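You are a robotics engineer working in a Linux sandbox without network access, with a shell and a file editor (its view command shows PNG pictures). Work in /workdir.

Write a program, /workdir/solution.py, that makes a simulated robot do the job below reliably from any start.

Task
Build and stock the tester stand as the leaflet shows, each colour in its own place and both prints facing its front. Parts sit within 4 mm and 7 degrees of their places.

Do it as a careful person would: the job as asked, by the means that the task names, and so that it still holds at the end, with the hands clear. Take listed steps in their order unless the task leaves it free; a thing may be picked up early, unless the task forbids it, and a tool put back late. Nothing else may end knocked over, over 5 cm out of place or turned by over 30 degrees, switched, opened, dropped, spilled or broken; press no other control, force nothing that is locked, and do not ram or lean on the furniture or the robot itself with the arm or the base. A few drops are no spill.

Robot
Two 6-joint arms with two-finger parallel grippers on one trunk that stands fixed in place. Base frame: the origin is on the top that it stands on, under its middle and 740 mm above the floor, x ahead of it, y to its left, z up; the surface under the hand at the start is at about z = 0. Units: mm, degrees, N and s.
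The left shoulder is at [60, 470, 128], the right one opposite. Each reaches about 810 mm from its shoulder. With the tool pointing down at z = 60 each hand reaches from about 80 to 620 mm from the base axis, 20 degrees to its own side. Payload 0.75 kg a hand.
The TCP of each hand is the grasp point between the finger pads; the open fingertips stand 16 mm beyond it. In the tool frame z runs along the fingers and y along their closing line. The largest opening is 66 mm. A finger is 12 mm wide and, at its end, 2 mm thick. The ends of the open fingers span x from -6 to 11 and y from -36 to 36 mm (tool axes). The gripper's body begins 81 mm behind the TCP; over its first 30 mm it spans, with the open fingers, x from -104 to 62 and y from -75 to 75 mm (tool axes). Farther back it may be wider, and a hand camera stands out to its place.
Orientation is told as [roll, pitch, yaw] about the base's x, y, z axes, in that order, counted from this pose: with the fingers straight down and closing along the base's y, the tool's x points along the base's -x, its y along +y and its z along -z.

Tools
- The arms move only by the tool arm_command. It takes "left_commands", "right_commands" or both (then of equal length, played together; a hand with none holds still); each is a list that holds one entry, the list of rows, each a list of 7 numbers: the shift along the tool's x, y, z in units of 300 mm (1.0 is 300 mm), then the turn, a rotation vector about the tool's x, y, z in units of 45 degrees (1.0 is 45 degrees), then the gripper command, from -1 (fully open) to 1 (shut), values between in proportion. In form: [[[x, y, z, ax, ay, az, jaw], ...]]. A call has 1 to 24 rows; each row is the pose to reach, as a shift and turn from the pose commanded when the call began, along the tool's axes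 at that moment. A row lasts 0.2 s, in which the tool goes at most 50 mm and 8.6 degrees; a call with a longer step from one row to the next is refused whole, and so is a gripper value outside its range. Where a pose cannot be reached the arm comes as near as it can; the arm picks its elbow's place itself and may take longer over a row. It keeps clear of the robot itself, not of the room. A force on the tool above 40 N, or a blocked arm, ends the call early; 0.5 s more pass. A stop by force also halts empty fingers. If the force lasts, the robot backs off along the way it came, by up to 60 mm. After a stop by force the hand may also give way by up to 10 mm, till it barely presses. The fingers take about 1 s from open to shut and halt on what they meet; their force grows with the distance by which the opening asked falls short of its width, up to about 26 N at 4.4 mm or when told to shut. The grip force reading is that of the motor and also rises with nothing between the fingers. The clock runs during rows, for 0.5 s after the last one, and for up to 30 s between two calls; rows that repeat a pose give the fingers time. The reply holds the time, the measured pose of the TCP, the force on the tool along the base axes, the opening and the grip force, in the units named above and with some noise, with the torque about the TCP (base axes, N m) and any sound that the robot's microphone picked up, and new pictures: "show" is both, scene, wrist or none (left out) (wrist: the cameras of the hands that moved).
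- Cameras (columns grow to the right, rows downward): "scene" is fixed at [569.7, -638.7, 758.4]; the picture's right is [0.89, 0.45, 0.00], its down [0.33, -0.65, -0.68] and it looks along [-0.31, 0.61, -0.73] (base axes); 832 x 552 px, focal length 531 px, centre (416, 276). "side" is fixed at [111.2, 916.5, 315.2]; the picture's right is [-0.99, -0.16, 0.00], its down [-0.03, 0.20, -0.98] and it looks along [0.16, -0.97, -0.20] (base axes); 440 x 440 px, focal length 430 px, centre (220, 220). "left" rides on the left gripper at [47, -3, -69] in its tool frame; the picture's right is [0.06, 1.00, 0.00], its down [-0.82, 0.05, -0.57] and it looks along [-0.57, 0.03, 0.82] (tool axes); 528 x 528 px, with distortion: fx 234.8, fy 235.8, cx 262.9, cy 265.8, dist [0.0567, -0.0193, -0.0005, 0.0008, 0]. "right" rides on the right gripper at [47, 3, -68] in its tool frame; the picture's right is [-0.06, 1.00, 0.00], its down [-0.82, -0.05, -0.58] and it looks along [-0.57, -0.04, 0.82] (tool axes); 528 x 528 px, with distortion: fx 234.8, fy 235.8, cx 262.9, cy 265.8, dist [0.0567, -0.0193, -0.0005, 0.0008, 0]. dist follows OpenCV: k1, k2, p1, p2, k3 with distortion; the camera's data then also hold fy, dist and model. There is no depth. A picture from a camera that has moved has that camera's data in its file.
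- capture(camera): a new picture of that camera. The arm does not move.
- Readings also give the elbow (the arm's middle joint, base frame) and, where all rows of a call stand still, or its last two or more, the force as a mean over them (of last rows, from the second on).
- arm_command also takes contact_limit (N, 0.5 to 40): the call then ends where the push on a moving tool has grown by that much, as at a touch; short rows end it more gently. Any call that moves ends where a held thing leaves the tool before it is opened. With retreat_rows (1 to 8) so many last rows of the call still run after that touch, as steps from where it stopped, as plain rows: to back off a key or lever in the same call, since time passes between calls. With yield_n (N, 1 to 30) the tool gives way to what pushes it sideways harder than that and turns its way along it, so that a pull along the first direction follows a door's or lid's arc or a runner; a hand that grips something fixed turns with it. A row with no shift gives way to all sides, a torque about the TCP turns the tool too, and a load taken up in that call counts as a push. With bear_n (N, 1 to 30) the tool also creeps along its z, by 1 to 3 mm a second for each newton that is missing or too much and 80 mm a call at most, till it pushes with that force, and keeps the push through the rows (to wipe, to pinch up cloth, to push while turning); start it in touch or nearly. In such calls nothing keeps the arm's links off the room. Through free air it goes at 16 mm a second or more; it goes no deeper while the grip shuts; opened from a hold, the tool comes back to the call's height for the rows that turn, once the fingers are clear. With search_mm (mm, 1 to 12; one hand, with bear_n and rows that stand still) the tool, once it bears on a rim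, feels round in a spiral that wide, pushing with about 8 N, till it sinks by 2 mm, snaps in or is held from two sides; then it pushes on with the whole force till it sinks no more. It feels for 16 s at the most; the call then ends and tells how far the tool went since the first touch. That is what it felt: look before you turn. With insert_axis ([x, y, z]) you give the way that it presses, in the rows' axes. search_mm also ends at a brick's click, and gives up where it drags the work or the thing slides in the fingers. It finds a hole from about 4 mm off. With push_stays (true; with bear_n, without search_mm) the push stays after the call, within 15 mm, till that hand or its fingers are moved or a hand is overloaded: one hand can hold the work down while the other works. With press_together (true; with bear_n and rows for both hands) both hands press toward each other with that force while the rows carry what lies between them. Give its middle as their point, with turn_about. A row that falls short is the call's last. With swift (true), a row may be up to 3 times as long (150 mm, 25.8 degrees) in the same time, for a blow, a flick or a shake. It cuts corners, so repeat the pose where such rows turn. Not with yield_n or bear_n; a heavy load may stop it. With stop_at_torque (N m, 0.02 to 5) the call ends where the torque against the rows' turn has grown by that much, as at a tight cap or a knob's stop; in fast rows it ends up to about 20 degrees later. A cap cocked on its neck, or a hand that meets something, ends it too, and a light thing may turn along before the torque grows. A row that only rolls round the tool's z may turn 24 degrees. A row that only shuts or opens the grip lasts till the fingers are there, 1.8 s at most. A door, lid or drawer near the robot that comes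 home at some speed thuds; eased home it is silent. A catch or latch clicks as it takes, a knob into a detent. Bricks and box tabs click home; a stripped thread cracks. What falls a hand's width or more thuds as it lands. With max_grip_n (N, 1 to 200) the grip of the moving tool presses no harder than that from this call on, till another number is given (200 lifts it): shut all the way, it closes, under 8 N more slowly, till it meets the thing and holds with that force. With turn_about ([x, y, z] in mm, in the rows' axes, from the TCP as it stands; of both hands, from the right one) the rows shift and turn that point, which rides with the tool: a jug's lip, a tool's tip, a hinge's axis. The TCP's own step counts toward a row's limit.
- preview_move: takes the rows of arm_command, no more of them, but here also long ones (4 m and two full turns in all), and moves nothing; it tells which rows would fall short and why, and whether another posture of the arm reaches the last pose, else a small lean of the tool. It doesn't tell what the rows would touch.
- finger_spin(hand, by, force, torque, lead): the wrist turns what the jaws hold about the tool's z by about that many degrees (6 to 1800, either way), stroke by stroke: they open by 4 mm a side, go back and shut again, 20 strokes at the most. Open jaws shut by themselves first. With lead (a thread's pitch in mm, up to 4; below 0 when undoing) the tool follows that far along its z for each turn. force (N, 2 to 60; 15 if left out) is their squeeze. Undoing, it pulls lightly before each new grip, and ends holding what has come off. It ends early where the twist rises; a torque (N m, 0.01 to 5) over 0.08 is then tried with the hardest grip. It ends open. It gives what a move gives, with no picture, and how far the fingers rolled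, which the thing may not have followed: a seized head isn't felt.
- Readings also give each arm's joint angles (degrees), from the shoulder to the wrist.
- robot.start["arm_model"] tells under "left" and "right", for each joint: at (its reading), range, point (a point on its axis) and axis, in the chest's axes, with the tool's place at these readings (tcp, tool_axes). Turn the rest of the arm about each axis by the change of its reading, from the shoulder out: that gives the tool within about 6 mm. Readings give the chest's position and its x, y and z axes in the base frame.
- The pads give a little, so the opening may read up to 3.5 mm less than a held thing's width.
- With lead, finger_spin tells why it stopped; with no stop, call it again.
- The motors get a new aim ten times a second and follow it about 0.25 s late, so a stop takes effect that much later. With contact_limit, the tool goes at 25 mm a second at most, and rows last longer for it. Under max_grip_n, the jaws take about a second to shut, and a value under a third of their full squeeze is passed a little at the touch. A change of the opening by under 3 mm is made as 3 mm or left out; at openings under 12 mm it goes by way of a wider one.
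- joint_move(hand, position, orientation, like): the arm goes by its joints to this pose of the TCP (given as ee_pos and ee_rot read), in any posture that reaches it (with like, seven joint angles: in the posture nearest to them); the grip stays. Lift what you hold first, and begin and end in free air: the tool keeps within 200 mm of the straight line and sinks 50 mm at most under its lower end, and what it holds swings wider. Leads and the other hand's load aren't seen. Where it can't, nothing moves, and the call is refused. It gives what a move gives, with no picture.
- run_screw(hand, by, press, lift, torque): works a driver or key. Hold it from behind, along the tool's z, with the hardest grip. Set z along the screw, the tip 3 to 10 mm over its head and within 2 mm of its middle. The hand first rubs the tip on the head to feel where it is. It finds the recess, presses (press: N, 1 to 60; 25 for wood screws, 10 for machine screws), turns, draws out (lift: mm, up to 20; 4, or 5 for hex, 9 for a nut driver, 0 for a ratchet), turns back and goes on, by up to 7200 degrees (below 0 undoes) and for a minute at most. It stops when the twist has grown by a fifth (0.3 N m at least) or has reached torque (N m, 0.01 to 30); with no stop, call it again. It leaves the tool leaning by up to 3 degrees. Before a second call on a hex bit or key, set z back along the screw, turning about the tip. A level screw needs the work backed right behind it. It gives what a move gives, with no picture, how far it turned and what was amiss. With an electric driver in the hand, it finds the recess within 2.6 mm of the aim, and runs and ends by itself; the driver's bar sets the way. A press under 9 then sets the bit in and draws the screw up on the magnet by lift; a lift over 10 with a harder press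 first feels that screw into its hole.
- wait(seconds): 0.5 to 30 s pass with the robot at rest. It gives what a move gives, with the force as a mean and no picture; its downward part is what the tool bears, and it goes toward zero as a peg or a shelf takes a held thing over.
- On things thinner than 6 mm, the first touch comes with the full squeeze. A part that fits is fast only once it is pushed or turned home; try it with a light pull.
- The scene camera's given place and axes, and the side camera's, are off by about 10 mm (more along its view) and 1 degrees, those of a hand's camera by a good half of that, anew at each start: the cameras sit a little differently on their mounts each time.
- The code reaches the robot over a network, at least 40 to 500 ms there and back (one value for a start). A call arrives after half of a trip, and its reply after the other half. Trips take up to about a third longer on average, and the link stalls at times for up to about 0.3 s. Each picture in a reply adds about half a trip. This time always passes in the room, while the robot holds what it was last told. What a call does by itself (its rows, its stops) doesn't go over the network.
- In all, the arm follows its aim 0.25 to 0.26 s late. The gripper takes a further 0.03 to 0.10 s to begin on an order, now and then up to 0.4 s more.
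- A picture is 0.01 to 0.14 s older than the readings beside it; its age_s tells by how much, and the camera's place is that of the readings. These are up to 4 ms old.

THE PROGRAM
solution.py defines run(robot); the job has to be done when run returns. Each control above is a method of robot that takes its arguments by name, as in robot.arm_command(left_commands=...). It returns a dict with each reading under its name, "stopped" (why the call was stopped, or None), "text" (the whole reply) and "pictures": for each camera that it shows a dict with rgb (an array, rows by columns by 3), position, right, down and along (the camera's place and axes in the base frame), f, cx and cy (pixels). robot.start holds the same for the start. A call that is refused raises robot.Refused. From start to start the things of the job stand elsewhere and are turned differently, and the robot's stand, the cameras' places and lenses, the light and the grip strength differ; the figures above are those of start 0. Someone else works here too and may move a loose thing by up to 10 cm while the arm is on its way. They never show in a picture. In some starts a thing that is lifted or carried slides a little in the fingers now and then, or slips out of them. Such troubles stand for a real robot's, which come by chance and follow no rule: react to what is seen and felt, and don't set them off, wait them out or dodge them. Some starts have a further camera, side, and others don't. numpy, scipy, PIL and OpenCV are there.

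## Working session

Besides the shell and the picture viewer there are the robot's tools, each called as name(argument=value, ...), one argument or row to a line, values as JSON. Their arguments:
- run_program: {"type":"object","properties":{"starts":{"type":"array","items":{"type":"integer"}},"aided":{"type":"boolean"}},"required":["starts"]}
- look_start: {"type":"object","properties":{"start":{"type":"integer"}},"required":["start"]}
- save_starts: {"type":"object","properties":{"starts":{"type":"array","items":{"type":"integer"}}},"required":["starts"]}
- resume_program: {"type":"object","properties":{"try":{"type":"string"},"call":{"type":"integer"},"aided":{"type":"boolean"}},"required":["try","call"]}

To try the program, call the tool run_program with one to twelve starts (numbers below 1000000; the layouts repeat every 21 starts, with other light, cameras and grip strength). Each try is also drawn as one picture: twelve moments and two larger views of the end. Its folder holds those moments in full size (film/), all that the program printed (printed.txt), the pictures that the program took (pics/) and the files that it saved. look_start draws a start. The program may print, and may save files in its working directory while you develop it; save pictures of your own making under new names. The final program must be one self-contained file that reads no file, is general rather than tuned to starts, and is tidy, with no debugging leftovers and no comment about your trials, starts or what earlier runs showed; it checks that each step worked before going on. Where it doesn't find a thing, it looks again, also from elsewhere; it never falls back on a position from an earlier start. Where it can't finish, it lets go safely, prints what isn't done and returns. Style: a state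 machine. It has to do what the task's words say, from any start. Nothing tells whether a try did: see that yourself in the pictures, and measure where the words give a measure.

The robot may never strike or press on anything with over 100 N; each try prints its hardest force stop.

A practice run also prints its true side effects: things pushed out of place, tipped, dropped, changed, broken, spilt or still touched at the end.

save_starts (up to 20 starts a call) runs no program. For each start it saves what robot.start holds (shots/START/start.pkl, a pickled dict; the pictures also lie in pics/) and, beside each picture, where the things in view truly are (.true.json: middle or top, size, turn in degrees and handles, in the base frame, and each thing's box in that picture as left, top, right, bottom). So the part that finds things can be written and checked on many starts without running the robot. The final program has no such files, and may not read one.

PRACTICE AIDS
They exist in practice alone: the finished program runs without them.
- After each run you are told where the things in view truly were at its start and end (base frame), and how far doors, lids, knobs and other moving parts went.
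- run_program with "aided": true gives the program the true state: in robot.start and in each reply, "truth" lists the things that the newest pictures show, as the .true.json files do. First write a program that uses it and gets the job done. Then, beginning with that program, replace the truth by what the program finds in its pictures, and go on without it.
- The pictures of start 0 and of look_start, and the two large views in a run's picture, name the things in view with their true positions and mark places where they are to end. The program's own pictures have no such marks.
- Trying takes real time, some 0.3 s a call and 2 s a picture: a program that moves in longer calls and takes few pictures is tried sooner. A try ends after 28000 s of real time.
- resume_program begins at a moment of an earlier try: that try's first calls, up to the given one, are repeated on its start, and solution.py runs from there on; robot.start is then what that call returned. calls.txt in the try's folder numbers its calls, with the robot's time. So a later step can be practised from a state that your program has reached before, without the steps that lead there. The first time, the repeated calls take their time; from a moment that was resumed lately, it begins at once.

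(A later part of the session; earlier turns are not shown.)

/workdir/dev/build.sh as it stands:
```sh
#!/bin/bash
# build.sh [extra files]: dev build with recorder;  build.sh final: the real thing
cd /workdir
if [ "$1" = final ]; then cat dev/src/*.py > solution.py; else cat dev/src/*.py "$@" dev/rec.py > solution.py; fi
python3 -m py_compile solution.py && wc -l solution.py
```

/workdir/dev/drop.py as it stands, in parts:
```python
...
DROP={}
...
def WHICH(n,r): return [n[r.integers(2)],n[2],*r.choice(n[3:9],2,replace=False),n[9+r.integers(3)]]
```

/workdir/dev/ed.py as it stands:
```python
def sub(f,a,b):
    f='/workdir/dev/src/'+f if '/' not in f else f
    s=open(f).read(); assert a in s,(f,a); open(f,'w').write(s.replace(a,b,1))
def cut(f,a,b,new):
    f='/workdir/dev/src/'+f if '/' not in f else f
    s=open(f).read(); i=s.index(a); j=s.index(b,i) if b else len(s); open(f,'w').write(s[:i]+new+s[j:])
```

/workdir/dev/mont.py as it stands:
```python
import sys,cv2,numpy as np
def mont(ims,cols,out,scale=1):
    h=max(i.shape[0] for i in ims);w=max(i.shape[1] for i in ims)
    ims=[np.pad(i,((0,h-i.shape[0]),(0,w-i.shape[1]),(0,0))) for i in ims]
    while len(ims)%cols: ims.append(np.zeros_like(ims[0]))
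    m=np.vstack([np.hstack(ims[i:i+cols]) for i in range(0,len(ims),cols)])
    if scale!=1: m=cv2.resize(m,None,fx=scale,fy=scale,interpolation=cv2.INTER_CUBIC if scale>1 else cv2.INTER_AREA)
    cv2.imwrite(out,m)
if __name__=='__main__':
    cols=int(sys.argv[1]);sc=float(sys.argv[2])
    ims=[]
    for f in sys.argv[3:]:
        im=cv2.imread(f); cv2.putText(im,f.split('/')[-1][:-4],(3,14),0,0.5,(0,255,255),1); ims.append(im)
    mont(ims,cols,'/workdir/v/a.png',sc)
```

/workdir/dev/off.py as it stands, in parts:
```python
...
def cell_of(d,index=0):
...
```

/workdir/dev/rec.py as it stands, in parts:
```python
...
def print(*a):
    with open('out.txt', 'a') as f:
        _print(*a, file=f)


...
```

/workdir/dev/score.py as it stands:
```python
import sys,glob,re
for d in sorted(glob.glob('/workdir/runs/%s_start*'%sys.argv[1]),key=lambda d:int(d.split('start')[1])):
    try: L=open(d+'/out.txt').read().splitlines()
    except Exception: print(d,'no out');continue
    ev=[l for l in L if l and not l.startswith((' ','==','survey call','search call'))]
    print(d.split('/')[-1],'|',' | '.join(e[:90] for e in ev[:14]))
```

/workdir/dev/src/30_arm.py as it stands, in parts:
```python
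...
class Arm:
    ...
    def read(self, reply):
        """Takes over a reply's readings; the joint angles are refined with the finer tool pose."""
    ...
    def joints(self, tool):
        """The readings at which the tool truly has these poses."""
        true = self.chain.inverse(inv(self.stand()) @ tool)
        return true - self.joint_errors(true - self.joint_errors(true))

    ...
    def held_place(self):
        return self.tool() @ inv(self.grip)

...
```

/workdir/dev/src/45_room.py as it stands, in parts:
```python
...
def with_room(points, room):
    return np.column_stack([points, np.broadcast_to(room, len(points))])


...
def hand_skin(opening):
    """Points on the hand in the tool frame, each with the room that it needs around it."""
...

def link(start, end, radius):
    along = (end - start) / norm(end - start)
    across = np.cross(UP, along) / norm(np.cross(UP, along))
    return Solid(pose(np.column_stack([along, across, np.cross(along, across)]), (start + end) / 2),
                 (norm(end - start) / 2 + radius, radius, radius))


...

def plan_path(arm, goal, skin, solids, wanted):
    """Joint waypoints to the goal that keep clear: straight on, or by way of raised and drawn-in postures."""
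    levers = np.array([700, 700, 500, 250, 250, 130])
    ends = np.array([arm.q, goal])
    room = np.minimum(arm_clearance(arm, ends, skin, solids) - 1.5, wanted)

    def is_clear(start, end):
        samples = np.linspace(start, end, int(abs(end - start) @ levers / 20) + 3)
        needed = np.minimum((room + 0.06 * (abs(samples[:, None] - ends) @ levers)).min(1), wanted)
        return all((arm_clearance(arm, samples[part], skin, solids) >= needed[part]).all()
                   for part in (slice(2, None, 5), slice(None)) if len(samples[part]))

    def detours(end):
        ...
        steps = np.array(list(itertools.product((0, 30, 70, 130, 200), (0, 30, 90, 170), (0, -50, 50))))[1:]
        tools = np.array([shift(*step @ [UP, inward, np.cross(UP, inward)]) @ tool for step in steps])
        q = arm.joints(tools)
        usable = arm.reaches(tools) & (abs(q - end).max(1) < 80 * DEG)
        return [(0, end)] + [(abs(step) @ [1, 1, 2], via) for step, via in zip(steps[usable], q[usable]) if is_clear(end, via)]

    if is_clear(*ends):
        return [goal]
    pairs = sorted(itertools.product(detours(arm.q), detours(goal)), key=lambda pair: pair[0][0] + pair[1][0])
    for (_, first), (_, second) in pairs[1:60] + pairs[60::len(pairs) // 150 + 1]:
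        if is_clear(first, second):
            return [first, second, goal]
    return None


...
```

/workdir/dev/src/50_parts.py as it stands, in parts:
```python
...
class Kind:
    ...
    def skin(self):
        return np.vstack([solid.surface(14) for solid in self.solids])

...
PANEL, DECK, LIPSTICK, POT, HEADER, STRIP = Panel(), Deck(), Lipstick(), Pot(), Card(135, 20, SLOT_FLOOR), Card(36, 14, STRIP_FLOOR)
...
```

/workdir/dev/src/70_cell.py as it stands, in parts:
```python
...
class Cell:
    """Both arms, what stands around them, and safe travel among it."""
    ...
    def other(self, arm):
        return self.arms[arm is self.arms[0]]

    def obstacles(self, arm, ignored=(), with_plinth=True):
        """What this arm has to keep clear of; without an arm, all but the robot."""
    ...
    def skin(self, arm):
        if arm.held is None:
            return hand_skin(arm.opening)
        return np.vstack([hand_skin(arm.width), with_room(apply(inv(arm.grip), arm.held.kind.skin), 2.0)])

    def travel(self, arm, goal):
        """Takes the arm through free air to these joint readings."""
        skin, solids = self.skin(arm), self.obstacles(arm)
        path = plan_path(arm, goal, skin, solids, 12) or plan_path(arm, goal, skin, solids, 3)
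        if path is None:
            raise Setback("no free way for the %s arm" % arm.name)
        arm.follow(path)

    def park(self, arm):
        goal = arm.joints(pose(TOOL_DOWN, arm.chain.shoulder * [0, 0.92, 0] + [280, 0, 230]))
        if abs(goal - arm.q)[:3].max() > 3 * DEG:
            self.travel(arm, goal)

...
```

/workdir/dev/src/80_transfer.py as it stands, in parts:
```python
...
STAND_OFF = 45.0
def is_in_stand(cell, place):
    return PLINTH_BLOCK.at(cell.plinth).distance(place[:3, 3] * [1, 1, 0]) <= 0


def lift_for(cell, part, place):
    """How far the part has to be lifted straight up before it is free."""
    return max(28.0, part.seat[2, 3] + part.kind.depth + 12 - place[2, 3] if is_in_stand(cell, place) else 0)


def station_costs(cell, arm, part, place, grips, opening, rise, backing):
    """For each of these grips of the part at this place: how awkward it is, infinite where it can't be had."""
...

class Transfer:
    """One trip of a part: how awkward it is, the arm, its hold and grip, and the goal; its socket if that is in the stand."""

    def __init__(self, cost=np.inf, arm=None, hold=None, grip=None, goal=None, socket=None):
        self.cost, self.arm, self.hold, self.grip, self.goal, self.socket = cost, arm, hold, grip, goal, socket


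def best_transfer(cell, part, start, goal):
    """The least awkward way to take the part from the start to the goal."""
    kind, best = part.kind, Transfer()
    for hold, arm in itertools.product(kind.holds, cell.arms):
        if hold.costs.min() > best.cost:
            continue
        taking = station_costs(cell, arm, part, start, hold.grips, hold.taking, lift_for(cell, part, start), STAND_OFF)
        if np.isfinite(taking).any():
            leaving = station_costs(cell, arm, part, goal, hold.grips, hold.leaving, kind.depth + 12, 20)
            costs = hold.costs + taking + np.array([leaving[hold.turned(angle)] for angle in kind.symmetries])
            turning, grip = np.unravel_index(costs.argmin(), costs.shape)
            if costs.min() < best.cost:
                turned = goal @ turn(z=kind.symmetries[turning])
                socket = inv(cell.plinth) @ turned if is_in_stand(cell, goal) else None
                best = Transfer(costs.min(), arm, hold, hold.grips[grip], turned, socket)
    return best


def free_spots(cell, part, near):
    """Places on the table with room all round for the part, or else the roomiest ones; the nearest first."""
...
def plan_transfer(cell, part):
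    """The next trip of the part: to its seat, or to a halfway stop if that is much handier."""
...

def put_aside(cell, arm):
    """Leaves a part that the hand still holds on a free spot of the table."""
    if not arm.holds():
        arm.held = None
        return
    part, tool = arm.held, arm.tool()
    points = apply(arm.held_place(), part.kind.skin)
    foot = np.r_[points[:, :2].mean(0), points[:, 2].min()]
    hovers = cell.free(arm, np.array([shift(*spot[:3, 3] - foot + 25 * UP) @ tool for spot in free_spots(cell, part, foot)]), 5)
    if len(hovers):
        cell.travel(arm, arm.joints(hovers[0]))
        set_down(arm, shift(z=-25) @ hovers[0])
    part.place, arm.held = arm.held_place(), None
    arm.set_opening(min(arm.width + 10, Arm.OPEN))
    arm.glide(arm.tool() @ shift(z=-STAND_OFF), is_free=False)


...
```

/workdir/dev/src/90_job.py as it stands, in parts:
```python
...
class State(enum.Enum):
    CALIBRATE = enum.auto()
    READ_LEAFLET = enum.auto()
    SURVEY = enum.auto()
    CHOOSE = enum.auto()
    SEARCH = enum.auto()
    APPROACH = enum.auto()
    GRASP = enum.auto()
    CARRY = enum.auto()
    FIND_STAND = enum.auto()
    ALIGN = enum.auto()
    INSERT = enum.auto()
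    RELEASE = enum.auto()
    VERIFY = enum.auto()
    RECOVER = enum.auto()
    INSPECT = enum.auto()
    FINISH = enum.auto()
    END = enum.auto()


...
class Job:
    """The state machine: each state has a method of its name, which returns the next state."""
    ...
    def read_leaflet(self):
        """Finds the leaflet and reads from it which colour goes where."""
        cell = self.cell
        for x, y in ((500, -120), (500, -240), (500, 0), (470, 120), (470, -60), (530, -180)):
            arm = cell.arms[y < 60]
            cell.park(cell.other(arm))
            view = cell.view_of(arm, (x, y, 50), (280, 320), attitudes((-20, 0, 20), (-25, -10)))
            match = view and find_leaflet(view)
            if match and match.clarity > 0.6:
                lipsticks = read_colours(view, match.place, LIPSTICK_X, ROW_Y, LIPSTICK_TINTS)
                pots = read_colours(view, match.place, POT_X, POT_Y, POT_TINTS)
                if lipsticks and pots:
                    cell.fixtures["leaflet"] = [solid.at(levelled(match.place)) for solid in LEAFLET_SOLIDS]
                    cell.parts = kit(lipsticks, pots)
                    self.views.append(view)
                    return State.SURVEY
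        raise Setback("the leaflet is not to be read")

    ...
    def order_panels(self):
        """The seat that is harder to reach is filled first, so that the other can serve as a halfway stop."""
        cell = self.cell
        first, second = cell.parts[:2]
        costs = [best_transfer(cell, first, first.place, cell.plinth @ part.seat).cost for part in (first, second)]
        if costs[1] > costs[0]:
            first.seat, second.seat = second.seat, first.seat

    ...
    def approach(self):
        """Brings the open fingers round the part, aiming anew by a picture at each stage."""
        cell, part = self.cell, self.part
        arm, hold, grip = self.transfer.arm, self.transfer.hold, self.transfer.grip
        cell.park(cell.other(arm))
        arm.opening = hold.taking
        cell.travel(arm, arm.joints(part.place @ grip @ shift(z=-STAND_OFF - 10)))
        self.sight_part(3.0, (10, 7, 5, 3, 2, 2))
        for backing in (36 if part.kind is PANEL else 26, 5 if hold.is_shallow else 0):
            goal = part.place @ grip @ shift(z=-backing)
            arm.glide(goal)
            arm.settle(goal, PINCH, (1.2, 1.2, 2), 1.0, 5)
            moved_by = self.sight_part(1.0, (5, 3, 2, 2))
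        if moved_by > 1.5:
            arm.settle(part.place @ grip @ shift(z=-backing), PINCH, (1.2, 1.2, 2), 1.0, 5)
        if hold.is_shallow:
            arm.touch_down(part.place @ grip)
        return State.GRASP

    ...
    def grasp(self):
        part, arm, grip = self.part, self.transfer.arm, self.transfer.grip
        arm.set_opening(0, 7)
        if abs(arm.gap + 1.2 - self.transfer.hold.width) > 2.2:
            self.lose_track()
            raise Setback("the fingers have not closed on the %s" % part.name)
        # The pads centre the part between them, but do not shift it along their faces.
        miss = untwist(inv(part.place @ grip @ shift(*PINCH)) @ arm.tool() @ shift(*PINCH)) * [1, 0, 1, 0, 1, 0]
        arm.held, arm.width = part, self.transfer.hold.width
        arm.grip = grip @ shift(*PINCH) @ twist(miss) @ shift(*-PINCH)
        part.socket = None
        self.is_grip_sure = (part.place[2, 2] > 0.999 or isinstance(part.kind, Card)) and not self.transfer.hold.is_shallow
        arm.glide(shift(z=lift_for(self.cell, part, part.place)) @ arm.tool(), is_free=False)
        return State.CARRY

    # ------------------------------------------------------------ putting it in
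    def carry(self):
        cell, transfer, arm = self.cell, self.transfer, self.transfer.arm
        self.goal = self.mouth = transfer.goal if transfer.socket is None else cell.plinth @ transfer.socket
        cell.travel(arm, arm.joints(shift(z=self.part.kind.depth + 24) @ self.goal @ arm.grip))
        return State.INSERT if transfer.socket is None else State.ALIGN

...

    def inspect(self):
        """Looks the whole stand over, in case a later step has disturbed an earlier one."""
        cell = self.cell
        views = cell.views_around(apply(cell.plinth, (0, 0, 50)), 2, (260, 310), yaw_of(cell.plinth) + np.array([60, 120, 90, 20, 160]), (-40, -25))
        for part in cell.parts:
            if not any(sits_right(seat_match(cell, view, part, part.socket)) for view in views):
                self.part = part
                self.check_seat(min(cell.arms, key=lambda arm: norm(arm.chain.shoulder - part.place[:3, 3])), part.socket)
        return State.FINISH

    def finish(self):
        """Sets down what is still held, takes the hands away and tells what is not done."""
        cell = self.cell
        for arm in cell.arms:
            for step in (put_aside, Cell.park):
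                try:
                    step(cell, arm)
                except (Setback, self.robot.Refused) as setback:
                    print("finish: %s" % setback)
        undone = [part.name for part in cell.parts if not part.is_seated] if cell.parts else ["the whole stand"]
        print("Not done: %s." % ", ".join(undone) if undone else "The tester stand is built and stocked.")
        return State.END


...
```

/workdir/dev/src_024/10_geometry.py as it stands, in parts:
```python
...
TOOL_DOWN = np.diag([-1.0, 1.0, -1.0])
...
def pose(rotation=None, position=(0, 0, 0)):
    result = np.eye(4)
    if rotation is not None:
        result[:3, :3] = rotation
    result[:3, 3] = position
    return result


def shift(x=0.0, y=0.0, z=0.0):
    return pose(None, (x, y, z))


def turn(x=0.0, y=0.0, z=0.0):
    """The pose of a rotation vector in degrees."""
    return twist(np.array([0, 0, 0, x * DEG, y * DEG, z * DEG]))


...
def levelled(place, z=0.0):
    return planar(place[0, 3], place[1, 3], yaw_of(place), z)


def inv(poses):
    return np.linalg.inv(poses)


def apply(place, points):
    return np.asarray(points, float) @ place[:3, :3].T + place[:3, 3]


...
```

```bash
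cd /workdir && cp -r dev/src dev/src_027 && cat dev/ed.py && python - <<'E'
exec(open('dev/ed.py').read())
sub('45_room','''def plan_path(arm, goal, skin, solids, wanted):
    """Joint waypoints to the goal that keep clear: straight on, or by way of raised and drawn-in postures."""
    levers = np.array([700, 700, 500, 250, 250, 130])
    ends = np.array([arm.q, goal])
''','''def plan_path(arm, ends, skin, solids, wanted):
    """Joint waypoints from one end to the other that keep clear: straight on, or by way of raised and drawn-in postures."""
    levers = np.array([700, 700, 500, 250, 250, 130])
    goal = ends[1]
''')
sub('45_room','itertools.product(detours(arm.q), detours(goal))','itertools.product(*map(detours, ends))')
sub('45_room','''def link(start, end, radius):''','''def loaded_skin(kind, width, grip):
    return np.vstack([hand_skin(width), with_room(apply(inv(grip), kind.skin), 2.0)])


def link(start, end, radius):''')
sub('70_cell','''        if arm.held is None:
            return hand_skin(arm.opening)
        return np.vstack([hand_skin(arm.width), with_room(apply(inv(arm.grip), arm.held.kind.skin), 2.0)])
''','''        return hand_skin(arm.opening) if arm.held is None else loaded_skin(arm.held.kind, arm.width, arm.grip)
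''')
sub('70_cell','''        skin, solids = self.skin(arm), self.obstacles(arm)
        path = plan_path(arm, goal, skin, solids, 12) or plan_path(arm, goal, skin, solids, 3)
''','''        ends, skin, solids = np.array([arm.q, goal]), self.skin(arm), self.obstacles(arm)
        path = plan_path(arm, ends, skin, solids, 12) or plan_path(arm, ends, skin, solids, 3)
''')
sub('80_transfer','''def best_transfer(cell, part, start, goal):''','''def ready_pose(place, grip):
    return place @ grip @ shift(z=-STAND_OFF - 10)


def hover_pose(kind, goal, grip):
    return shift(z=kind.depth + 24) @ goal @ grip


def has_way(cell, part, start, transfer):
    """Whether the arm finds a free way to the part at the start, and with it from there to the goal."""
    arm, hold, grip, solids = transfer.arm, transfer.hold, transfer.grip, cell.obstacles(None, (part,))
    coming = np.array([arm.q, arm.joints(ready_pose(start, grip))])
    going = arm.joints(np.array([shift(z=lift_for(cell, part, start)) @ start @ grip, hover_pose(part.kind, transfer.goal, grip)]))
    return bool(plan_path(arm, going, loaded_skin(part.kind, hold.width, grip), solids, 6)
                and plan_path(arm, coming, hand_skin(hold.taking), solids + part.solids(start), 6))


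def best_transfer(cell, part, start, goal):''')
cut('80_transfer','''            turning, grip = np.unravel_index(costs.argmin(), costs.shape)''','''    return best


def free_spots''','''            for turning, grip in zip(*np.unravel_index(np.argsort(costs, None)[:12:4], costs.shape)):
                if costs[turning, grip] < best.cost:
                    turned = goal @ turn(z=kind.symmetries[turning])
                    socket = inv(cell.plinth) @ turned if is_in_stand(cell, goal) else None
                    transfer = Transfer(costs[turning, grip], arm, hold, hold.grips[grip], turned, socket)
                    transfer.cost += 0 if has_way(cell, part, start, transfer) else 30
                    best = transfer if transfer.cost < best.cost else best
''')
sub('90_job','arm.joints(part.place @ grip @ shift(z=-STAND_OFF - 10))','arm.joints(ready_pose(part.place, grip))')
sub('90_job','arm.joints(shift(z=self.part.kind.depth + 24) @ self.goal @ arm.grip)','arm.joints(hover_pose(self.part.kind, self.goal, arm.grip))')
E
sed -n 45,75p dev/src/80_transfer.py; ls dev
```

```text
def sub(f,a,b):
    f='/workdir/dev/src/'+f if '/' not in f else f
    s=open(f).read(); assert a in s,(f,a); open(f,'w').write(s.replace(a,b,1))
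def cut(f,a,b,new):
    f='/workdir/dev/src/'+f if '/' not in f else f
    s=open(f).read(); i=s.index(a); j=s.index(b,i) if b else len(s); open(f,'w').write(s[:i]+new+s[j:])
            continue
        taking = station_costs(cell, arm, part, start, hold.grips, hold.taking, lift_for(cell, part, start), STAND_OFF)
        if np.isfinite(taking).any():
            leaving = station_costs(cell, arm, part, goal, hold.grips, hold.leaving, kind.depth + 12, 20)
            costs = hold.costs + taking + np.array([leaving[hold.turned(angle)] for angle in kind.symmetries])
            turning, grip = np.unravel_index(costs.argmin(), costs.shape)
            if costs.min() < best.cost:
                turned = goal @ turn(z=kind.symmetries[turning])
                socket = inv(cell.plinth) @ turned if is_in_stand(cell, goal) else None
                best = Transfer(costs.min(), arm, hold, hold.grips[grip], turned, socket)
    return best


def free_spots(cell, part, near):
    """Places on the table with room all round for the part, or else the roomiest ones; the nearest first."""
    points = ground_grid((80, 441), (-340, 301), 10, 40).reshape(-1, 3)
    room = np.min([solid.distance(points) for solid in cell.occluders((part,))], 0)
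    points = points[room >= min(45 + norm(part.kind.solids[0].half[:2]), np.sort(room)[-8])]
    return [planar(*point[:2]) for point in sorted(points, key=lambda point: norm(point - near))]


def halfway_stops(cell, part):
    """Halfway stops where the part can be left, to be taken up again with another grip or by the other hand.

    Each comes with the goal that follows it and with what the detour costs.
    """
    seat, spots = cell.plinth @ part.seat, free_spots(cell, part, (part.place[:3, 3] + cell.plinth[:3, 3]) / 2)
    slots = [cell.plinth @ other.seat for other in cell.parts
             if other.kind is part.kind is PANEL and other is not part and other.socket is None and part.socket is None]
    for stop in spots[:24:2] if part.kind in (POT, LIPSTICK) else slots:
        yield stop, seat, 6
again.py
build.sh
cal1.py
cal2.py
cal3.py
drop.py
ed.py
ef.py
exp1.py
exp10.py
exp2.py
exp3.py
exp4.py
exp5.py
exp6.py
exp7.py
exp8.py
exp9.py
exp_head.py
keep_018.py
kin.py
ld.py
mont.py
off.py
plot.py
rec.py
score.py
spy.py
src
src_020
src_024
src_027
t_119.py
t_119b.py
t_a.py
t_cal.py
t_cal2.py
t_cal3.py
t_cal4.py
t_card.py
t_deck.py
t_det.py
t_fall.py
t_fing.py
t_hand.py
t_hc.py
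t_hc2.py
t_hc3.py
t_miss.py
t_plan.py
t_plan2.py
t_rack.py
t_replay.py
t_res.py
t_seat.py
t_seat2.py
t_seat3.py
t_seat4.py
t_slip.py
t_x.py
truthy.pyTraceback (most recent call last):
  File "<stdin>", line 2, in <module>
  File "<string>", line 3, in sub
FileNotFoundError: [Errno 2] No such file or directory: '/workdir/dev/src/45_room'
```

```bash
cd /workdir && cat > dev/ed.py <<'E'
def _p(f): return f if '/' in f else '/workdir/dev/src/'+f+('' if f.endswith('.py') else '.py')
def sub(f,a,b):
    f=_p(f)
    s=open(f).read(); assert a in s,(f,a); open(f,'w').write(s.replace(a,b,1))
def cut(f,a,b,new):
    f=_p(f)
    s=open(f).read(); i=s.index(a); j=s.index(b,i) if b else len(s); open(f,'w').write(s[:i]+new+s[j:])
E
python - <<'E'
exec(open('dev/ed.py').read())
sub('45_room','''def plan_path(arm, goal, skin, solids, wanted):
    """Joint waypoints to the goal that keep clear: straight on, or by way of raised and drawn-in postures."""
    levers = np.array([700, 700, 500, 250, 250, 130])
    ends = np.array([arm.q, goal])
''','''def plan_path(arm, ends, skin, solids, wanted):
    """Joint waypoints from one end to the other that keep clear: straight on, or by way of raised and drawn-in postures."""
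    levers = np.array([700, 700, 500, 250, 250, 130])
    goal = ends[1]
''')
sub('45_room','itertools.product(detours(arm.q), detours(goal))','itertools.product(*map(detours, ends))')
sub('45_room','''def link(start, end, radius):''','''def loaded_skin(kind, width, grip):
    return np.vstack([hand_skin(width), with_room(apply(inv(grip), kind.skin), 2.0)])


def link(start, end, radius):''')
sub('70_cell','''        if arm.held is None:
            return hand_skin(arm.opening)
        return np.vstack([hand_skin(arm.width), with_room(apply(inv(arm.grip), arm.held.kind.skin), 2.0)])
''','''        return hand_skin(arm.opening) if arm.held is None else loaded_skin(arm.held.kind, arm.width, arm.grip)
''')
sub('70_cell','''        skin, solids = self.skin(arm), self.obstacles(arm)
        path = plan_path(arm, goal, skin, solids, 12) or plan_path(arm, goal, skin, solids, 3)
''','''        ends, skin, solids = np.array([arm.q, goal]), self.skin(arm), self.obstacles(arm)
        path = plan_path(arm, ends, skin, solids, 12) or plan_path(arm, ends, skin, solids, 3)
''')
sub('80_transfer','''def best_transfer(cell, part, start, goal):''','''def ready_pose(place, grip):
    return place @ grip @ shift(z=-STAND_OFF - 10)


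def hover_pose(kind, goal, grip):
    return shift(z=kind.depth + 24) @ goal @ grip


def has_way(cell, part, start, transfer):
    """Whether the arm finds a free way to the part at the start, and with it from there to the goal."""
    arm, hold, grip, solids = transfer.arm, transfer.hold, transfer.grip, cell.obstacles(None, (part,))
    coming = np.array([arm.q, arm.joints(ready_pose(start, grip))])
    going = arm.joints(np.array([shift(z=lift_for(cell, part, start)) @ start @ grip, hover_pose(part.kind, transfer.goal, grip)]))
    return bool(plan_path(arm, going, loaded_skin(part.kind, hold.width, grip), solids, 6)
                and plan_path(arm, coming, hand_skin(hold.taking), solids + part.solids(start), 6))


def best_transfer(cell, part, start, goal):''')
cut('80_transfer','''            turning, grip = np.unravel_index(costs.argmin(), costs.shape)''','''    return best


def free_spots''','''            for turning, grip in zip(*np.unravel_index(np.argsort(costs, None)[:12:4], costs.shape)):
                if costs[turning, grip] < best.cost:
                    turned = goal @ turn(z=kind.symmetries[turning])
                    socket = inv(cell.plinth) @ turned if is_in_stand(cell, goal) else None
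                    transfer = Transfer(costs[turning, grip], arm, hold, hold.grips[grip], turned, socket)
                    transfer.cost += 0 if has_way(cell, part, start, transfer) else 30
                    best = transfer if transfer.cost < best.cost else best
''')
sub('90_job','arm.joints(part.place @ grip @ shift(z=-STAND_OFF - 10))','arm.joints(ready_pose(part.place, grip))')
sub('90_job','arm.joints(shift(z=self.part.kind.depth + 24) @ self.goal @ arm.grip)','arm.joints(hover_pose(self.part.kind, self.goal, arm.grip))')
E
cat dev/t_plan2.py; cat dev/t_plan.py
```

```text
exec(open('/workdir/dev/t_fall.py').read().split("if __name__")[0])
DBG=lambda *a:0
for d,n,o in [('022_start43','second side panel',(213,288,0)),('022_start44','second side panel',(274,293,0)),('022_start45','first side panel',(357,118,0)),('022_start46','first side panel',(246,162,0)),('021_start43','second side panel',(181,286,0)),('021_start44','second side panel',(301,283,0)),('021_start45','first side panel',(315,75,0)),('021_start46','first side panel',(244,172,0)),('020_start22','second side panel',(207,264,0))]:
    c,part,views,origin,tr=case(d,n,4 if d=='022_start43' else 0)
    part.place=find_lying(views,part,c.occluders((part,)),area_around(o,160))
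    if part.place is None: print(d,'not found');continue
    t0=time.time();t=plan_transfer(c,part)
    print(d,part.place[2,:3],round(time.time()-t0,1),'cost',round(t.cost,1),t.arm and (t.arm.name,t.socket is not None,t.goal[:3,3],apply(t.grip,PINCH),(part.place@t.grip)[2,2]))
from off import *
exec(open('dev/truthy.py').read())
def things(n):
    return [t for f in glob.glob(f'shots/{n}/pics/*.true.json') for t in json.load(open(f))['things']]
def cell_of(n):
    st=pickle.load(open(f'shots/{n}/start.pkl','rb'));c=Cell(types.SimpleNamespace(start=st))
    from_truth(c,things(n),leaflet=LF.get(n));return c
LF={}
for d in glob.glob('runs/0*_start*/log.pkl'):
    n=int(d.split('start')[1].split('/')[0])%21
    for o in pickle.load(open(d,'rb')):
        for t in o.get('truth',[]):
            if t['name']=='leaflet': LF[n]=t
if __name__=='__main__':
  for n in range(21):
    c=cell_of(n);out=[];t0=time.time()
    for p in c.parts:
        cost,arm,grip,goal=best_transfer(c,p,c.plinth@p.seat,c.arms)
        if arm is None or np.isinf(cost): out.append(p.name[:3]+':XXXX')
        else: out.append('%s:%s%.0f/%d'%(p.name[:3],arm.name[0].upper(),cost,round(np.arctan2(-grip[2,0],-grip[2,2])/DEG)))
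        p.place=c.plinth@p.seat
    print(n,'leaflet' in c.fixtures,*out,round(time.time()-t0,1))
```

```bash
cd /workdir && cat > dev/t_plan3.py <<'E'
exec(open('/workdir/dev/off.py').read())
_hw=has_way;stat=[0,0,0.]
def has_way(*a):
    t0=time.time();r=_hw(*a);stat[0]+=1;stat[1]+=not r;stat[2]+=time.time()-t0;return r
for d in sys.argv[1:]:
    c,log,notes=cell_of(d);j=Job.__new__(Job);j.cell=c;t0=time.time();stat[:]=0,0,0.
    for a in c.arms: a.q=a.joints(pose(TOOL_DOWN, a.chain.shoulder * [0, 0.92, 0] + [280, 0, 230]))
    j.order_panels();out=[]
    for p in c.parts:
        for k in range(4):
            t=plan_transfer(c,p)
            if t.arm is None: out.append(p.name[:3]+':XXX');break
            p.place,p.socket=t.goal,t.socket
            out.append('%s:%s%.0f%s'%(p.name[:3],t.arm.name[0].upper(),t.cost,'' if p.is_seated else '>'))
            if p.is_seated: break
    print(d[-12:],*out,'|',round(time.time()-t0),stat[0],stat[1],round(stat[2]),flush=True)
E
ls -d runs/02[47]*; (python dev/t_plan3.py runs/027_start11{9,2,3,4,5,6} > /tmp/a.txt 2>&1 &  python dev/t_plan3.py runs/027_start1{17,18,20,21,22,23} > /tmp/b.txt 2>&1; wait); cat /tmp/a.txt /tmp/b.txt
```

```text
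runs/024_start100
runs/024_start101
runs/024_start102
runs/024_start103
runs/024_start104
runs/024_start105
runs/024_start106
runs/024_start107
runs/024_start108
runs/024_start109
runs/024_start110
runs/024_start111
runs/027_start112
runs/027_start113
runs/027_start114
runs/027_start115
runs/027_start116
runs/027_start117
runs/027_start118
runs/027_start119
runs/027_start120
runs/027_start121
runs/027_start122
runs/027_start123
027_start119 fir:L0 sec:L0 lip:R1 bei:R2 pin:L0 ora:L0 red:L0 pur:L0 bro:R8 gre:L0 yel:R0> yel:L0 blu:R0> blu:L0 hea:L2 fro:L1 | 145 77 12 110
027_start112 fir:L1 sec:L0 lip:R0 bei:R0 pin:R0 ora:R0 red:R0 pur:R0 bro:R1 gre:R0 yel:R0 blu:R4 hea:L2 fro:L1 | 39 22 0 35
027_start113 fir:L3 sec:L0 lip:R1 bei:R0 pin:R1 ora:R1 red:R2 pur:R3 bro:R5 gre:R0 yel:R0 blu:R0 hea:L2 fro:L3 | 24 18 0 20
027_start114 fir:L1 sec:L0 lip:R0 bei:R0 pin:R1 ora:R2 red:L0 pur:R5 bro:R7 gre:R0 yel:R0 blu:R0 hea:L2 fro:L1 | 34 19 0 29
027_start115 fir:L1 sec:L0 lip:R1 bei:R7 pin:L5 ora:L2 red:R2 pur:R1 bro:R0 gre:R3 yel:R0 blu:R0 hea:L2 fro:L1 | 35 20 0 31
027_start116 fir:L0 sec:L0 lip:L12 bei:R2 pin:R9 ora:L1 red:L0 pur:R12 bro:L11 gre:R0 yel:R0 blu:R0 hea:L2 fro:L1 | 29 18 0 24
027_start117 fir:L0 sec:L0 lip:R0 bei:R0 pin:R0 ora:R1 red:L0 pur:R2 bro:L1 gre:R1 yel:R0 blu:R0 hea:L2 fro:L1 | 35 20 0 30
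027_start118 fir:L5 sec:L0 lip:R0 bei:R3 pin:R2 ora:R1 red:R0 pur:R3 bro:R0 gre:R1 yel:R0 blu:R0 hea:L2 fro:L1 | 24 20 0 21
027_start120 fir:L0> fir:R0 sec:L0 lip:R2 bei:R0 pin:R0 ora:R0 red:L0 pur:R0 bro:R0 gre:R0 yel:R0 blu:R0 hea:L2 fro:L1 | 28 20 0 23
027_start121 fir:L7 sec:L0 lip:R0 bei:R2 pin:R1 ora:R1 red:R0 pur:R0 bro:R0 gre:R0 yel:R0 blu:R0 hea:L2 fro:L1 | 39 19 0 34
027_start122 fir:L1 sec:L0 lip:R0 bei:R4 pin:R2 ora:R1 red:R1 pur:R0 bro:R0 gre:R1 yel:R0 blu:R0 hea:L2 fro:L1 | 24 20 0 20
027_start123 fir:L1 sec:L0 lip:R0 bei:L1 pin:R3 ora:L0 red:R1 pur:R2 bro:L1 gre:R1 yel:R0 blu:R0 hea:L2 fro:L1 | 21 18 0 18
```

```bash
cd /workdir && cat dev/t_slip.py; cat dev/drop.py; cat dev/src/67_fallen.py
```

```text
exec(open('/workdir/dev/off.py').read())
for d in sys.argv[1:]:
    log=pickle.load(open(d+'/log.pkl','rb'))
    for i,o in enumerate(log):
        if o.get('stopped') and 'left the tool' in o['stopped']:
            h='left' if 'left hand' in o['stopped'] else 'right'
            print(d,i,o['tag'],o['stopped'][:18])
            for k in (i-2,i-1,i):
                p=log[k];print('    ',p['tag'],p['t'],p[h+'_ee_pos'],p[h+'_ee_rot'],p[h+'_finger_gap'],len(p['args'][h+'_commands'][0]))
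            rows=np.array(o['args'][h+'_commands'][0]);print('    rows',(rows[:6,:3]*300).round().tolist(),(rows[:6,3:6]*45).round().tolist()[-1])
            print('    ',[l for l in o['text'].split('\n') if 'sound' in l or 'heard' in l])


# ---- dev only: staged drops, to exercise the recovery
DROP={}
_carry=Job.carry
def carry(self):
    arm,part=self.transfer.arm,self.part
    if not DROP:
        seed=int(abs(self.robot.start['left_ee_pos'][0]*10+self.robot.start['right_ee_pos'][2]*1000));r=np.random.default_rng(seed)
        names=[p.name for p in self.cell.parts];DROP['r']=r
        DROP['names']=set(WHICH(names,r))
    if part.name in DROP['names']:
        DROP['names'].remove(part.name);pl=arm.play;n=int(DROP['r'].integers(2,6))
        def play(aims,**k):
            del arm.play
            jaw=float(np.clip(1-2*(arm.width+8)/66,-1,1))
            a=np.array(aims[:n+3]);steps=untwist(inv(arm.chain.forward(arm.aim))@arm.chain.forward(a))
            rows=[(s/np.repeat([300,45*DEG],3)).tolist()+[1.0 if i<n else jaw] for i,s in enumerate(steps)]
            arm.read(arm.robot.arm_command(**{arm.name+'_commands':[rows]}));arm.aim=arm.q.copy() if arm.reply['stopped'] else a[-1]
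            arm.set_opening(arm.width+8,3) if not arm.holds() else None
            h=arm.held;arm.held=None;arm.set_opening(arm.width+8,3);arm.held=h;arm.gap=0
            raise Setback('staged drop of the '+part.name)
        arm.play=play
    return _carry(self)
Job.carry=carry
def WHICH(n,r): return [n[r.integers(2)],n[2],*r.choice(n[3:9],2,replace=False),n[9+r.integers(3)]]


# ---------------------------------------------------------------- finding a part that lies anyhow

def colour_zones(part):
    """The part's pieces of one colour each, with the judge of that colour."""
    kind = part.kind
    if kind is LIPSTICK:
        return [([block(19, 19, 0, 18)], darkness), ([block(19, 19, 20, 74)], likeness(LIPSTICK_TINTS[part.colour], 0.25))]
    if kind is POT:
        return [([block(40, 40, 15, 28, is_round=True)], likeness(POT_TINTS[part.colour], 0.25))]
    if isinstance(kind, Card):
        return [(kind.solids, lambda tints: np.maximum(likeness(PAPER_TINT)(tints), likeness(PRINT_TINT, 0.3)(tints)))]
    return [(kind.solids, darkness if kind is PANEL else likeness(DECK_TINT, 0.25))]


def probes(solids, others):
    """Points just inside and just outside the edges of these solids, with weights for and against their colour."""
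    def along_edges(solid, grow):
        half = np.maximum(solid.half + grow, 0.1)
        points = Solid(np.eye(4), half).surface(max(solid.half.max() / 5, 7))
        points = points[np.isclose(abs(points), half).sum(1) > 1]
        if solid.is_round:
            points[:, :2] *= half[0] / norm(points[:, :2])[:, None]
        return apply(solid.place, points)

    inside, outside = (np.vstack([along_edges(solid, grow) for solid in solids]) for grow in (-3, 4))
    outside = outside[np.min([solid.distance(outside) for solid in others], 0) > 3]
    return np.vstack([inside, outside]), np.r_[np.full(len(inside), 1 / len(inside)), np.full(len(outside), -1 / len(outside))]


def about(centre, rotations, positions):
    """Poses that have these rotations and put the centre at these positions."""
    poses = np.tile(np.eye(4), (len(positions), 1, 1))
    poses[:, :3, :3] = rotations
    poses[:, :3, 3] = positions - rotations @ centre
    return poses


class ColourVolume:
    """Where in space the views show a part's colours."""

    def __init__(self, views, part, occluders, area):
        self.part, self.zones, self.size = part, colour_zones(part), part.kind.solids[0].half.max()
        self.voxel = max(3.0, self.size / 20)
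        self.grid = np.array([ground_grid(*area, z, self.voxel) for z in np.arange(0, min(2 * self.size + 50, 170), self.voxel)])
        self.evidence = evidence_maps(views, self.grid, [judge for _, judge in self.zones],
                                      [solid.at(shift(z=-4)) for solid in occluders])
        self.probes = [probes(solids, part.kind.solids) for solids, _ in self.zones]
        self.random = np.random.default_rng(0)

    def merits(self, poses):
        """For each pose, from 0 to 1, how well the part fills its colours there and no more than these."""
        result = 1.0
        for evidence, (points, weights) in zip(self.evidence, self.probes):
            voxels = (poses[:, :3, :3] @ points.T + (poses[:, :3, 3] - self.grid[0, 0, 0])[..., None]) / self.voxel
            result = result * np.maximum(map_coordinates(evidence, np.moveaxis(voxels, 1, 0)[::-1], order=1) @ weights, 0.01)
        return result ** (1 / len(self.zones))

    def climbed(self, poses, mm):
        """The poses, each bettered by a few random steps of about this length."""
        centre = self.part.kind.solids[0].place[:3, 3]
        for _ in range(3):
            trials = np.repeat(poses, 12, 0)
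            steps = self.random.normal(size=(2, len(trials), 3)) * mm * (np.arange(len(trials)) % 12 > 0)[:, None]
            trials = about(centre, Rotation.from_rotvec(steps[0] / self.size).as_matrix() @ trials[:, :3, :3],
                           trials[:, :3, :3] @ centre + trials[:, :3, 3] + steps[1])
            poses = trials[self.merits(trials).reshape(-1, 12).argmax(1) + 12 * np.arange(len(poses))]
        return poses

    def likely_poses(self, count):
        """The best poses that differ clearly from each other."""
        kind, evidence = self.part.kind, self.evidence[0]
        chances = (evidence - gaussian_filter(evidence, 0.6 * self.size / self.voxel)).clip(0).ravel() ** 2 + 1e-12
        positions = self.grid.reshape(-1, 3)[self.random.choice(len(chances), 12000, p=chances / chances.sum())]
        angles = self.random.uniform(-180, 180, (len(positions), 3))
        angles[::2, :2] = np.round(angles[::2, :2] / 90) * 90
        poses = about(self.zones[0][0][0].place[:3, 3], Rotation.from_euler("xyz", angles, degrees=True).as_matrix(), positions)
        for kept, mm in ((400, 0.15 * self.size), (150, 4), (60, 2), (60, 1)):
            poses = self.climbed(poses[np.argsort(-self.merits(poses))[:kept]], mm)
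        distinct = []
        for place in poses[np.argsort(-self.merits(poses))]:
            skins = [apply(inv(other) @ place, kind.skin) for other in distinct]
            if all(np.min([solid.distance(skin) for solid in kind.solids], 0).max() > 6 + self.size / 12 for skin in skins):
                distinct.append(place)
        return distinct[:count]


def fit_jointly(views, part, guess, covariance, occluders):
    """Fits the part to several views at once. Returns its place and how clearly it shows there."""
    sights = [(view, view.camera) for view in views]
    place = match_in_views(sights, part.edges, guess, covariance, (8, 5, 4, 3, 3), occluders).place
    return place, np.mean([match_edges(view, camera, part.edges, place, leeway(camera, place, 0.5, 0.5, (1, 0.25)),
                                       (3, 2), occluders).clarity for view, camera in sights])


def flattened(part, place):
    """The part at this place, turned about its middle till its lowest face is level."""
    axis = abs(place[2, :3]).argmax()
    normal, centre = place[:3, axis] * np.sign(place[2, axis]), part.kind.solids[0].place[:3, 3]
    righting = Rotation.align_vectors([UP], [normal])[0].as_matrix()
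    return about(centre, righting @ place[:3, :3], apply(place, [centre]))[0]


def laid_flat(part, place, supports):
    """The part's pose if it rests with a face on the table or on the support under it; None if it is far from that."""
    if abs(place[2, :3]).max() < np.cos(15 * DEG):
        return None
    flat = flattened(part, place)
    points = apply(flat, part.kind.skin)
    bottom = points[:, 2].min()
    tops = [(solid, solid.place[2, 3] + solid.half[2]) for solid in supports if solid.place[2, 2] > 0.999]
    level = max([0] + [top for solid, top in tops
                       if top < bottom + 8 and (solid.distance(points * [1, 1, 0] + (top - 1) * UP) < 0).mean() > 0.02])
    return shift(z=level - bottom) @ flat if bottom < level + 6 else None


def fit_lying(views, part, guess, occluders):
    """Fits a part that may lie flat or be propped on something. Returns its place and how clearly it shows there."""
    views = best_views(views, part.edges, guess, occluders, 5)
    if len(views) < 2:
        return guess, 0.0
    body = part.kind.solids[0]
    if part.kind is DECK and guess[2, 2] < 0:
        guess = guess @ body.place @ turn(x=180) @ inv(body.place)
    levers = np.maximum(np.roll(body.half, 1), np.roll(body.half, 2))
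    place, clarity = fit_jointly(views, part, guess, moved(spread(4, 300 / levers), body.place), occluders)
    flat = laid_flat(part, place, occluders)
    if flat is not None:
        level = moved(spread((3, 3, 0.02), (0.01, 0.01, 4)), body.place @ pose(flat[:3, :3].T))
        flat, flat_clarity = fit_jointly(views, part, flat, level, occluders)
        if flat_clarity > clarity - 0.07:
            return flat, flat_clarity
    return place, clarity - 0.03


def could_rest(part, place, solids):
    """Whether the part would have its lowest end on something broad there, and not be inside something else."""
    points = apply(place, part.kind.skin)
    lowest = points[points[:, 2] < points[:, 2].min() + 3]
    gaps = [lowest[:, 2].min()] + [solid.distance(lowest).min() for solid in solids if solid.half[:2].min() > 5]
    return min(gaps) < 7 and (np.min([solid.distance(points) for solid in solids], 0) < 1.5).mean() < 0.55


def find_lying(views, part, occluders, area):
    """The place of a part that lies anyhow, if both its colours and its edges show there."""
    volume, body = ColourVolume(views, part, occluders, area), part.kind.solids[0]
    guesses = [guess for guess in volume.likely_poses(8) if could_rest(part, shift(z=-3) @ guess, occluders)
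               or could_rest(part, shift(z=4) @ guess, occluders)][:3]
    if part.kind is PANEL and guesses:
        guesses += [guesses[0] @ body.place @ turn(x=angle) @ inv(body.place) for angle in (90, 180, 270)]
    best, most = None, 0.15
    for guess in guesses:
        place, clarity = fit_lying(views, part, guess, occluders)
        merit = volume.merits(volume.climbed(place[None], 0.7))[0] * clarity
        if clarity > CLEAR and merit > most and could_rest(part, place, occluders):
            best, most = place, merit
    return best


def find_lost(views, part, occluders, area):
    """Looks for a part in its slot of the rack or standing on the table, then lying anyhow."""
    place = None
    if part.home is not None:
        place = clearest([fit_standing(views, part.edges, [part.home], 1.5, 1, occluders, (4, 3, 2))])
    elif part.kind in (POT, LIPSTICK):
        place = (find_pot if part.kind is POT else find_lipstick)(views, part, occluders, area)
    return find_lying(views, part, occluders, area) if place is None else place
```

```bash
cd /workdir && grep -l -i -E "left the|slipped|leaves the|has left" runs/*/out.txt runs/*/printed.txt 2>/dev/null | head -30; grep -h -i -E "left the|slipped|leaves the|has left" runs/*/out.txt | cut -c1-200 | sort | uniq -c; ls runs | cut -d_ -f1 | uniq -c | tr '\n' ' '
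```

```text
runs/019_start7/out.txt
runs/020_start22/out.txt
runs/020_start28/out.txt
runs/024_start104/out.txt
      2 carry: the left arm was stopped: stopped in row 5 (left hand): the held thing left the tool; the commanded pose is now the measured one
      2 carry: the right arm was stopped: stopped in row 4 (right hand): the held thing left the tool; the commanded pose is now the measured one
      1 carry: the right arm was stopped: stopped in row 5 (right hand): the held thing left the tool; the commanded pose is now the measured one
      1 003       1 004       2 005       1 006       1 007       1 008       1 009       1 010       8 011       1 012       2 013       3 014       3 015       1 016       4 017       3 018       8 019      12 020       4 021       4 022       4 023      12 024       4 025       4 026      12 027 
```

```bash
cd /workdir && for d in 019_start7 020_start22 020_start28 024_start104; do echo "#### $d"; grep -n -B3 -A14 "left the tool" runs/$d/out.txt | grep -E "^[0-9]+.(==|carry|search| lost|approach|grasp|The|Not|choose)" | cut -c1-170; tail -1 runs/$d/out.txt | cut -c1-150; done; python dev/score.py 025 | cut -c1-700
```

```text
#### 019_start7
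33:carry: the right arm was stopped: stopped in row 4 (right hand): the held thing left the tool; the commanded pose is now the measured one
34-search call 137 [('lip', 476, -200)]
35-choose: no grip takes the lipstick deck to its seat
36-search call 147 [('lip', 476, -200)]
37-choose: no grip takes the lipstick deck to its seat
38-search call 156 [('lip', 476, -200)]
39-choose: no grip takes the lipstick deck to its seat
40-search call 165 [('lip', 476, -200)]
41-choose: no grip takes the lipstick deck to its seat
42-search call 175 [('lip', 476, -200)]
43-choose: no grip takes the lipstick deck to its seat
44-search call 183 [('lip', 476, -200)]
45-choose: no grip takes the lipstick deck to its seat
46-search call 191 [('lip', 476, -200)]
47-choose: no grip takes the lipstick deck to its seat
Not done: lipstick deck, beige lipstick, pink lipstick, orange lipstick, red lipstick, purple lipstick, brown lipstick, green balm pot, yellow balm po
#### 020_start22
21:carry: the left arm was stopped: stopped in row 5 (left hand): the held thing left the tool; the commanded pose is now the measured one
22-search: the second side panel is not to be found
23-search: the second side panel is not to be found
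24-search: the second side panel is not to be found
25-search: the second side panel is not to be found
26-search: the second side panel is not to be found
27-search: the second side panel is not to be found
28-search: the second side panel is not to be found
29-search: the second side panel is not to be found
30-Not done: second side panel, lipstick deck, beige lipstick, pink lipstick, orange lipstick, red lipstick, purple lipstick, brown lipstick, green balm pot, yellow balm 
Not done: second side panel, lipstick deck, beige lipstick, pink lipstick, orange lipstick, red lipstick, purple lipstick, brown lipstick, green balm 
#### 020_start28
33:carry: the right arm was stopped: stopped in row 4 (right hand): the held thing left the tool; the commanded pose is now the measured one
34-search call 143 [('lip', 447, -191)]
35-== lipstick deck right cost 0.1 tilt 0 [ 0.  0. -5.] seat call 143
47-== beige lipstick right cost 0.2 tilt 0 [ 0.  0. 59.] seat call 170
160:carry: the left arm was stopped: stopped in row 5 (left hand): the held thing left the tool; the commanded pose is now the measured one
162-search: the header card is not to be found
164-search: the header card is not to be found
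166-search: the header card is not to be found
167-search: the header card is not to be found
168-search: the header card is not to be found
169-search: the header card is not to be found
170-search: the header card is not to be found
171-search: the header card is not to be found
172-Not done: header card, front strip.
Not done: header card, front strip.
#### 024_start104
117:carry: the right arm was stopped: stopped in row 5 (right hand): the held thing left the tool; the commanded pose is now the measured one
121- lost 4 (array([ 264.6, -229. ,    9.5]), array([-1., -0.,  0.])) []
122-search call 354 []
123-== brown lipstick right cost 6.6 tilt 50 [ 0.  0. 59.] RELAY call 354
129-== brown lipstick right cost 0.2 tilt 0 [ 0.  0. 59.] seat call 383
The tester stand is built and stocked.
025_start103 | Traceback (most recent call last): | AttributeError: 'Card' object has no attribute 'height'
025_start105 | Traceback (most recent call last): | AttributeError: 'Card' object has no attribute 'height'
025_start106 | Traceback (most recent call last): | AttributeError: 'Card' object has no attribute 'height'
025_start110 | Traceback (most recent call last): | AttributeError: 'Card' object has no attribute 'height'
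```

```bash
cd /workdir && python - <<'E'
exec(open('dev/ed.py').read())
sub('90_job','''        cell.park(cell.other(arm))
        return State.CARRY if arm.held else State.CHOOSE
''','''        cell.park(cell.other(arm))
        part, transfer = self.part, self.transfer
        sockets = [transfer.socket @ turn(z=angle) for angle in part.kind.symmetries]
        costs = [leaving_costs(cell, arm, part, cell.plinth @ socket, arm.grip[None], transfer.hold)[0] for socket in sockets]
        transfer.socket = sockets[np.argmin(costs)]
        return State.PUT_ASIDE if min(costs) > 20 and part.kind in (POT, LIPSTICK) else State.CARRY
''')
sub('90_job','''            return State.CARRY
        if arm.held is not None:''','''            return State.PUT_ASIDE if part.kind in (POT, LIPSTICK) and part.setbacks % 4 == 0 else State.CARRY
        if arm.held is not None:''')
sub('90_job','''    def inspect(self):''','''    def put_aside(self):
        """Leaves the part on the table, to take it up afresh."""
        leave_on_table(self.cell, self.transfer.arm)
        return State.CHOOSE

    def inspect(self):''')
sub('90_job','''    INSPECT = enum.auto()''','''    PUT_ASIDE = enum.auto()
    INSPECT = enum.auto()''')
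sub('90_job','(put_aside, Cell.park)','(leave_on_table, Cell.park)')
sub('80_transfer','def put_aside(cell, arm):','def leave_on_table(cell, arm):')
sub('80_transfer','''    part.place, arm.held = arm.held_place(), None
''','''    place, arm.held = arm.held_place(), None
    part.place = levelled(place) if place[2, 2] > 0.99 else place
''')
sub('80_transfer','''            leaving = station_costs(cell, arm, part, goal, hold.grips, hold.leaving, kind.depth + 12, 20)
''','''            leaving = leaving_costs(cell, arm, part, goal, hold.grips, hold)
''')
sub('80_transfer','''class Transfer:''','''def leaving_costs(cell, arm, part, goal, grips, hold):
    return station_costs(cell, arm, part, goal, grips, hold.leaving, part.kind.depth + 12, 20)


class Transfer:''')
E
dev/build.sh dev/spy.py dev/drop.py; cat dev/rec.py | head -50
```

```text
2657 solution.py


# ---- dev only: recording
import pickle, time, traceback
LOG = []
TAG = {}


class Recorder:
    def __init__(self, robot):
        self._robot, self.start, self.Refused = robot, robot.start, robot.Refused
        self._keep(robot.start, 'start', {})

    def _keep(self, o, name, kw):
        d = {k: v for k, v in o.items() if k != 'pictures'}
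        d['pictures'] = {c: {a: b for a, b in p.items() if a != 'rgb'} for c, p in o.get('pictures', {}).items()}
        d.update(call=name, args=kw, tag=TAG.get('tag'))
        LOG.append(d)

    def __getattr__(self, name):
        def call(**kw):
            o = getattr(self._robot, name)(**kw)
            self._keep(o, name, kw)
            return o
        return call


NOTES = []


def note(kind, **kw):
    NOTES.append(dict(kind=kind, at=len(LOG) - 1, **kw))


_run = run
_print = print


def print(*a):
    with open('out.txt', 'a') as f:
        _print(*a, file=f)


def run(robot):
    np.set_printoptions(suppress=True, linewidth=220, precision=2)
    t0 = time.process_time()
    try:
        _run(Recorder(robot))
    except Exception:
        print(traceback.format_exc())
```

```bash
cd /workdir && python - <<'E'
s=open('dev/drop.py').read()
s=s[:s.index('def WHICH')]
s=s.replace("DROP['names']=set(WHICH(names,r))","DROP['names']=set(WHICH(names,r));DROP['all']=set(DROP['names'])")
s+='''_choose=Job.choose
def choose(self):
    if DROP and all(p.is_seated for p in self.cell.parts if p.name in DROP['all']): return State.FINISH
    return _choose(self)
Job.choose=choose
'''
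open('dev/drop.py','w').write(s)
open('dev/w_a.py','w').write("def WHICH(n,r): return [*r.choice(n[3:9],3,replace=False),*r.choice(n[9:12],3,replace=False)]\n")
open('dev/w_b.py','w').write("def WHICH(n,r): return [n[2]]\n")
open('dev/w_c.py','w').write("def WHICH(n,r): return n[:2]\n")
open('dev/w_d.py','w').write("def WHICH(n,r): return n[-2:]\n")
E
dev/build.sh dev/spy.py dev/drop.py dev/w_a.py
```

```text
2662 solution.py
```

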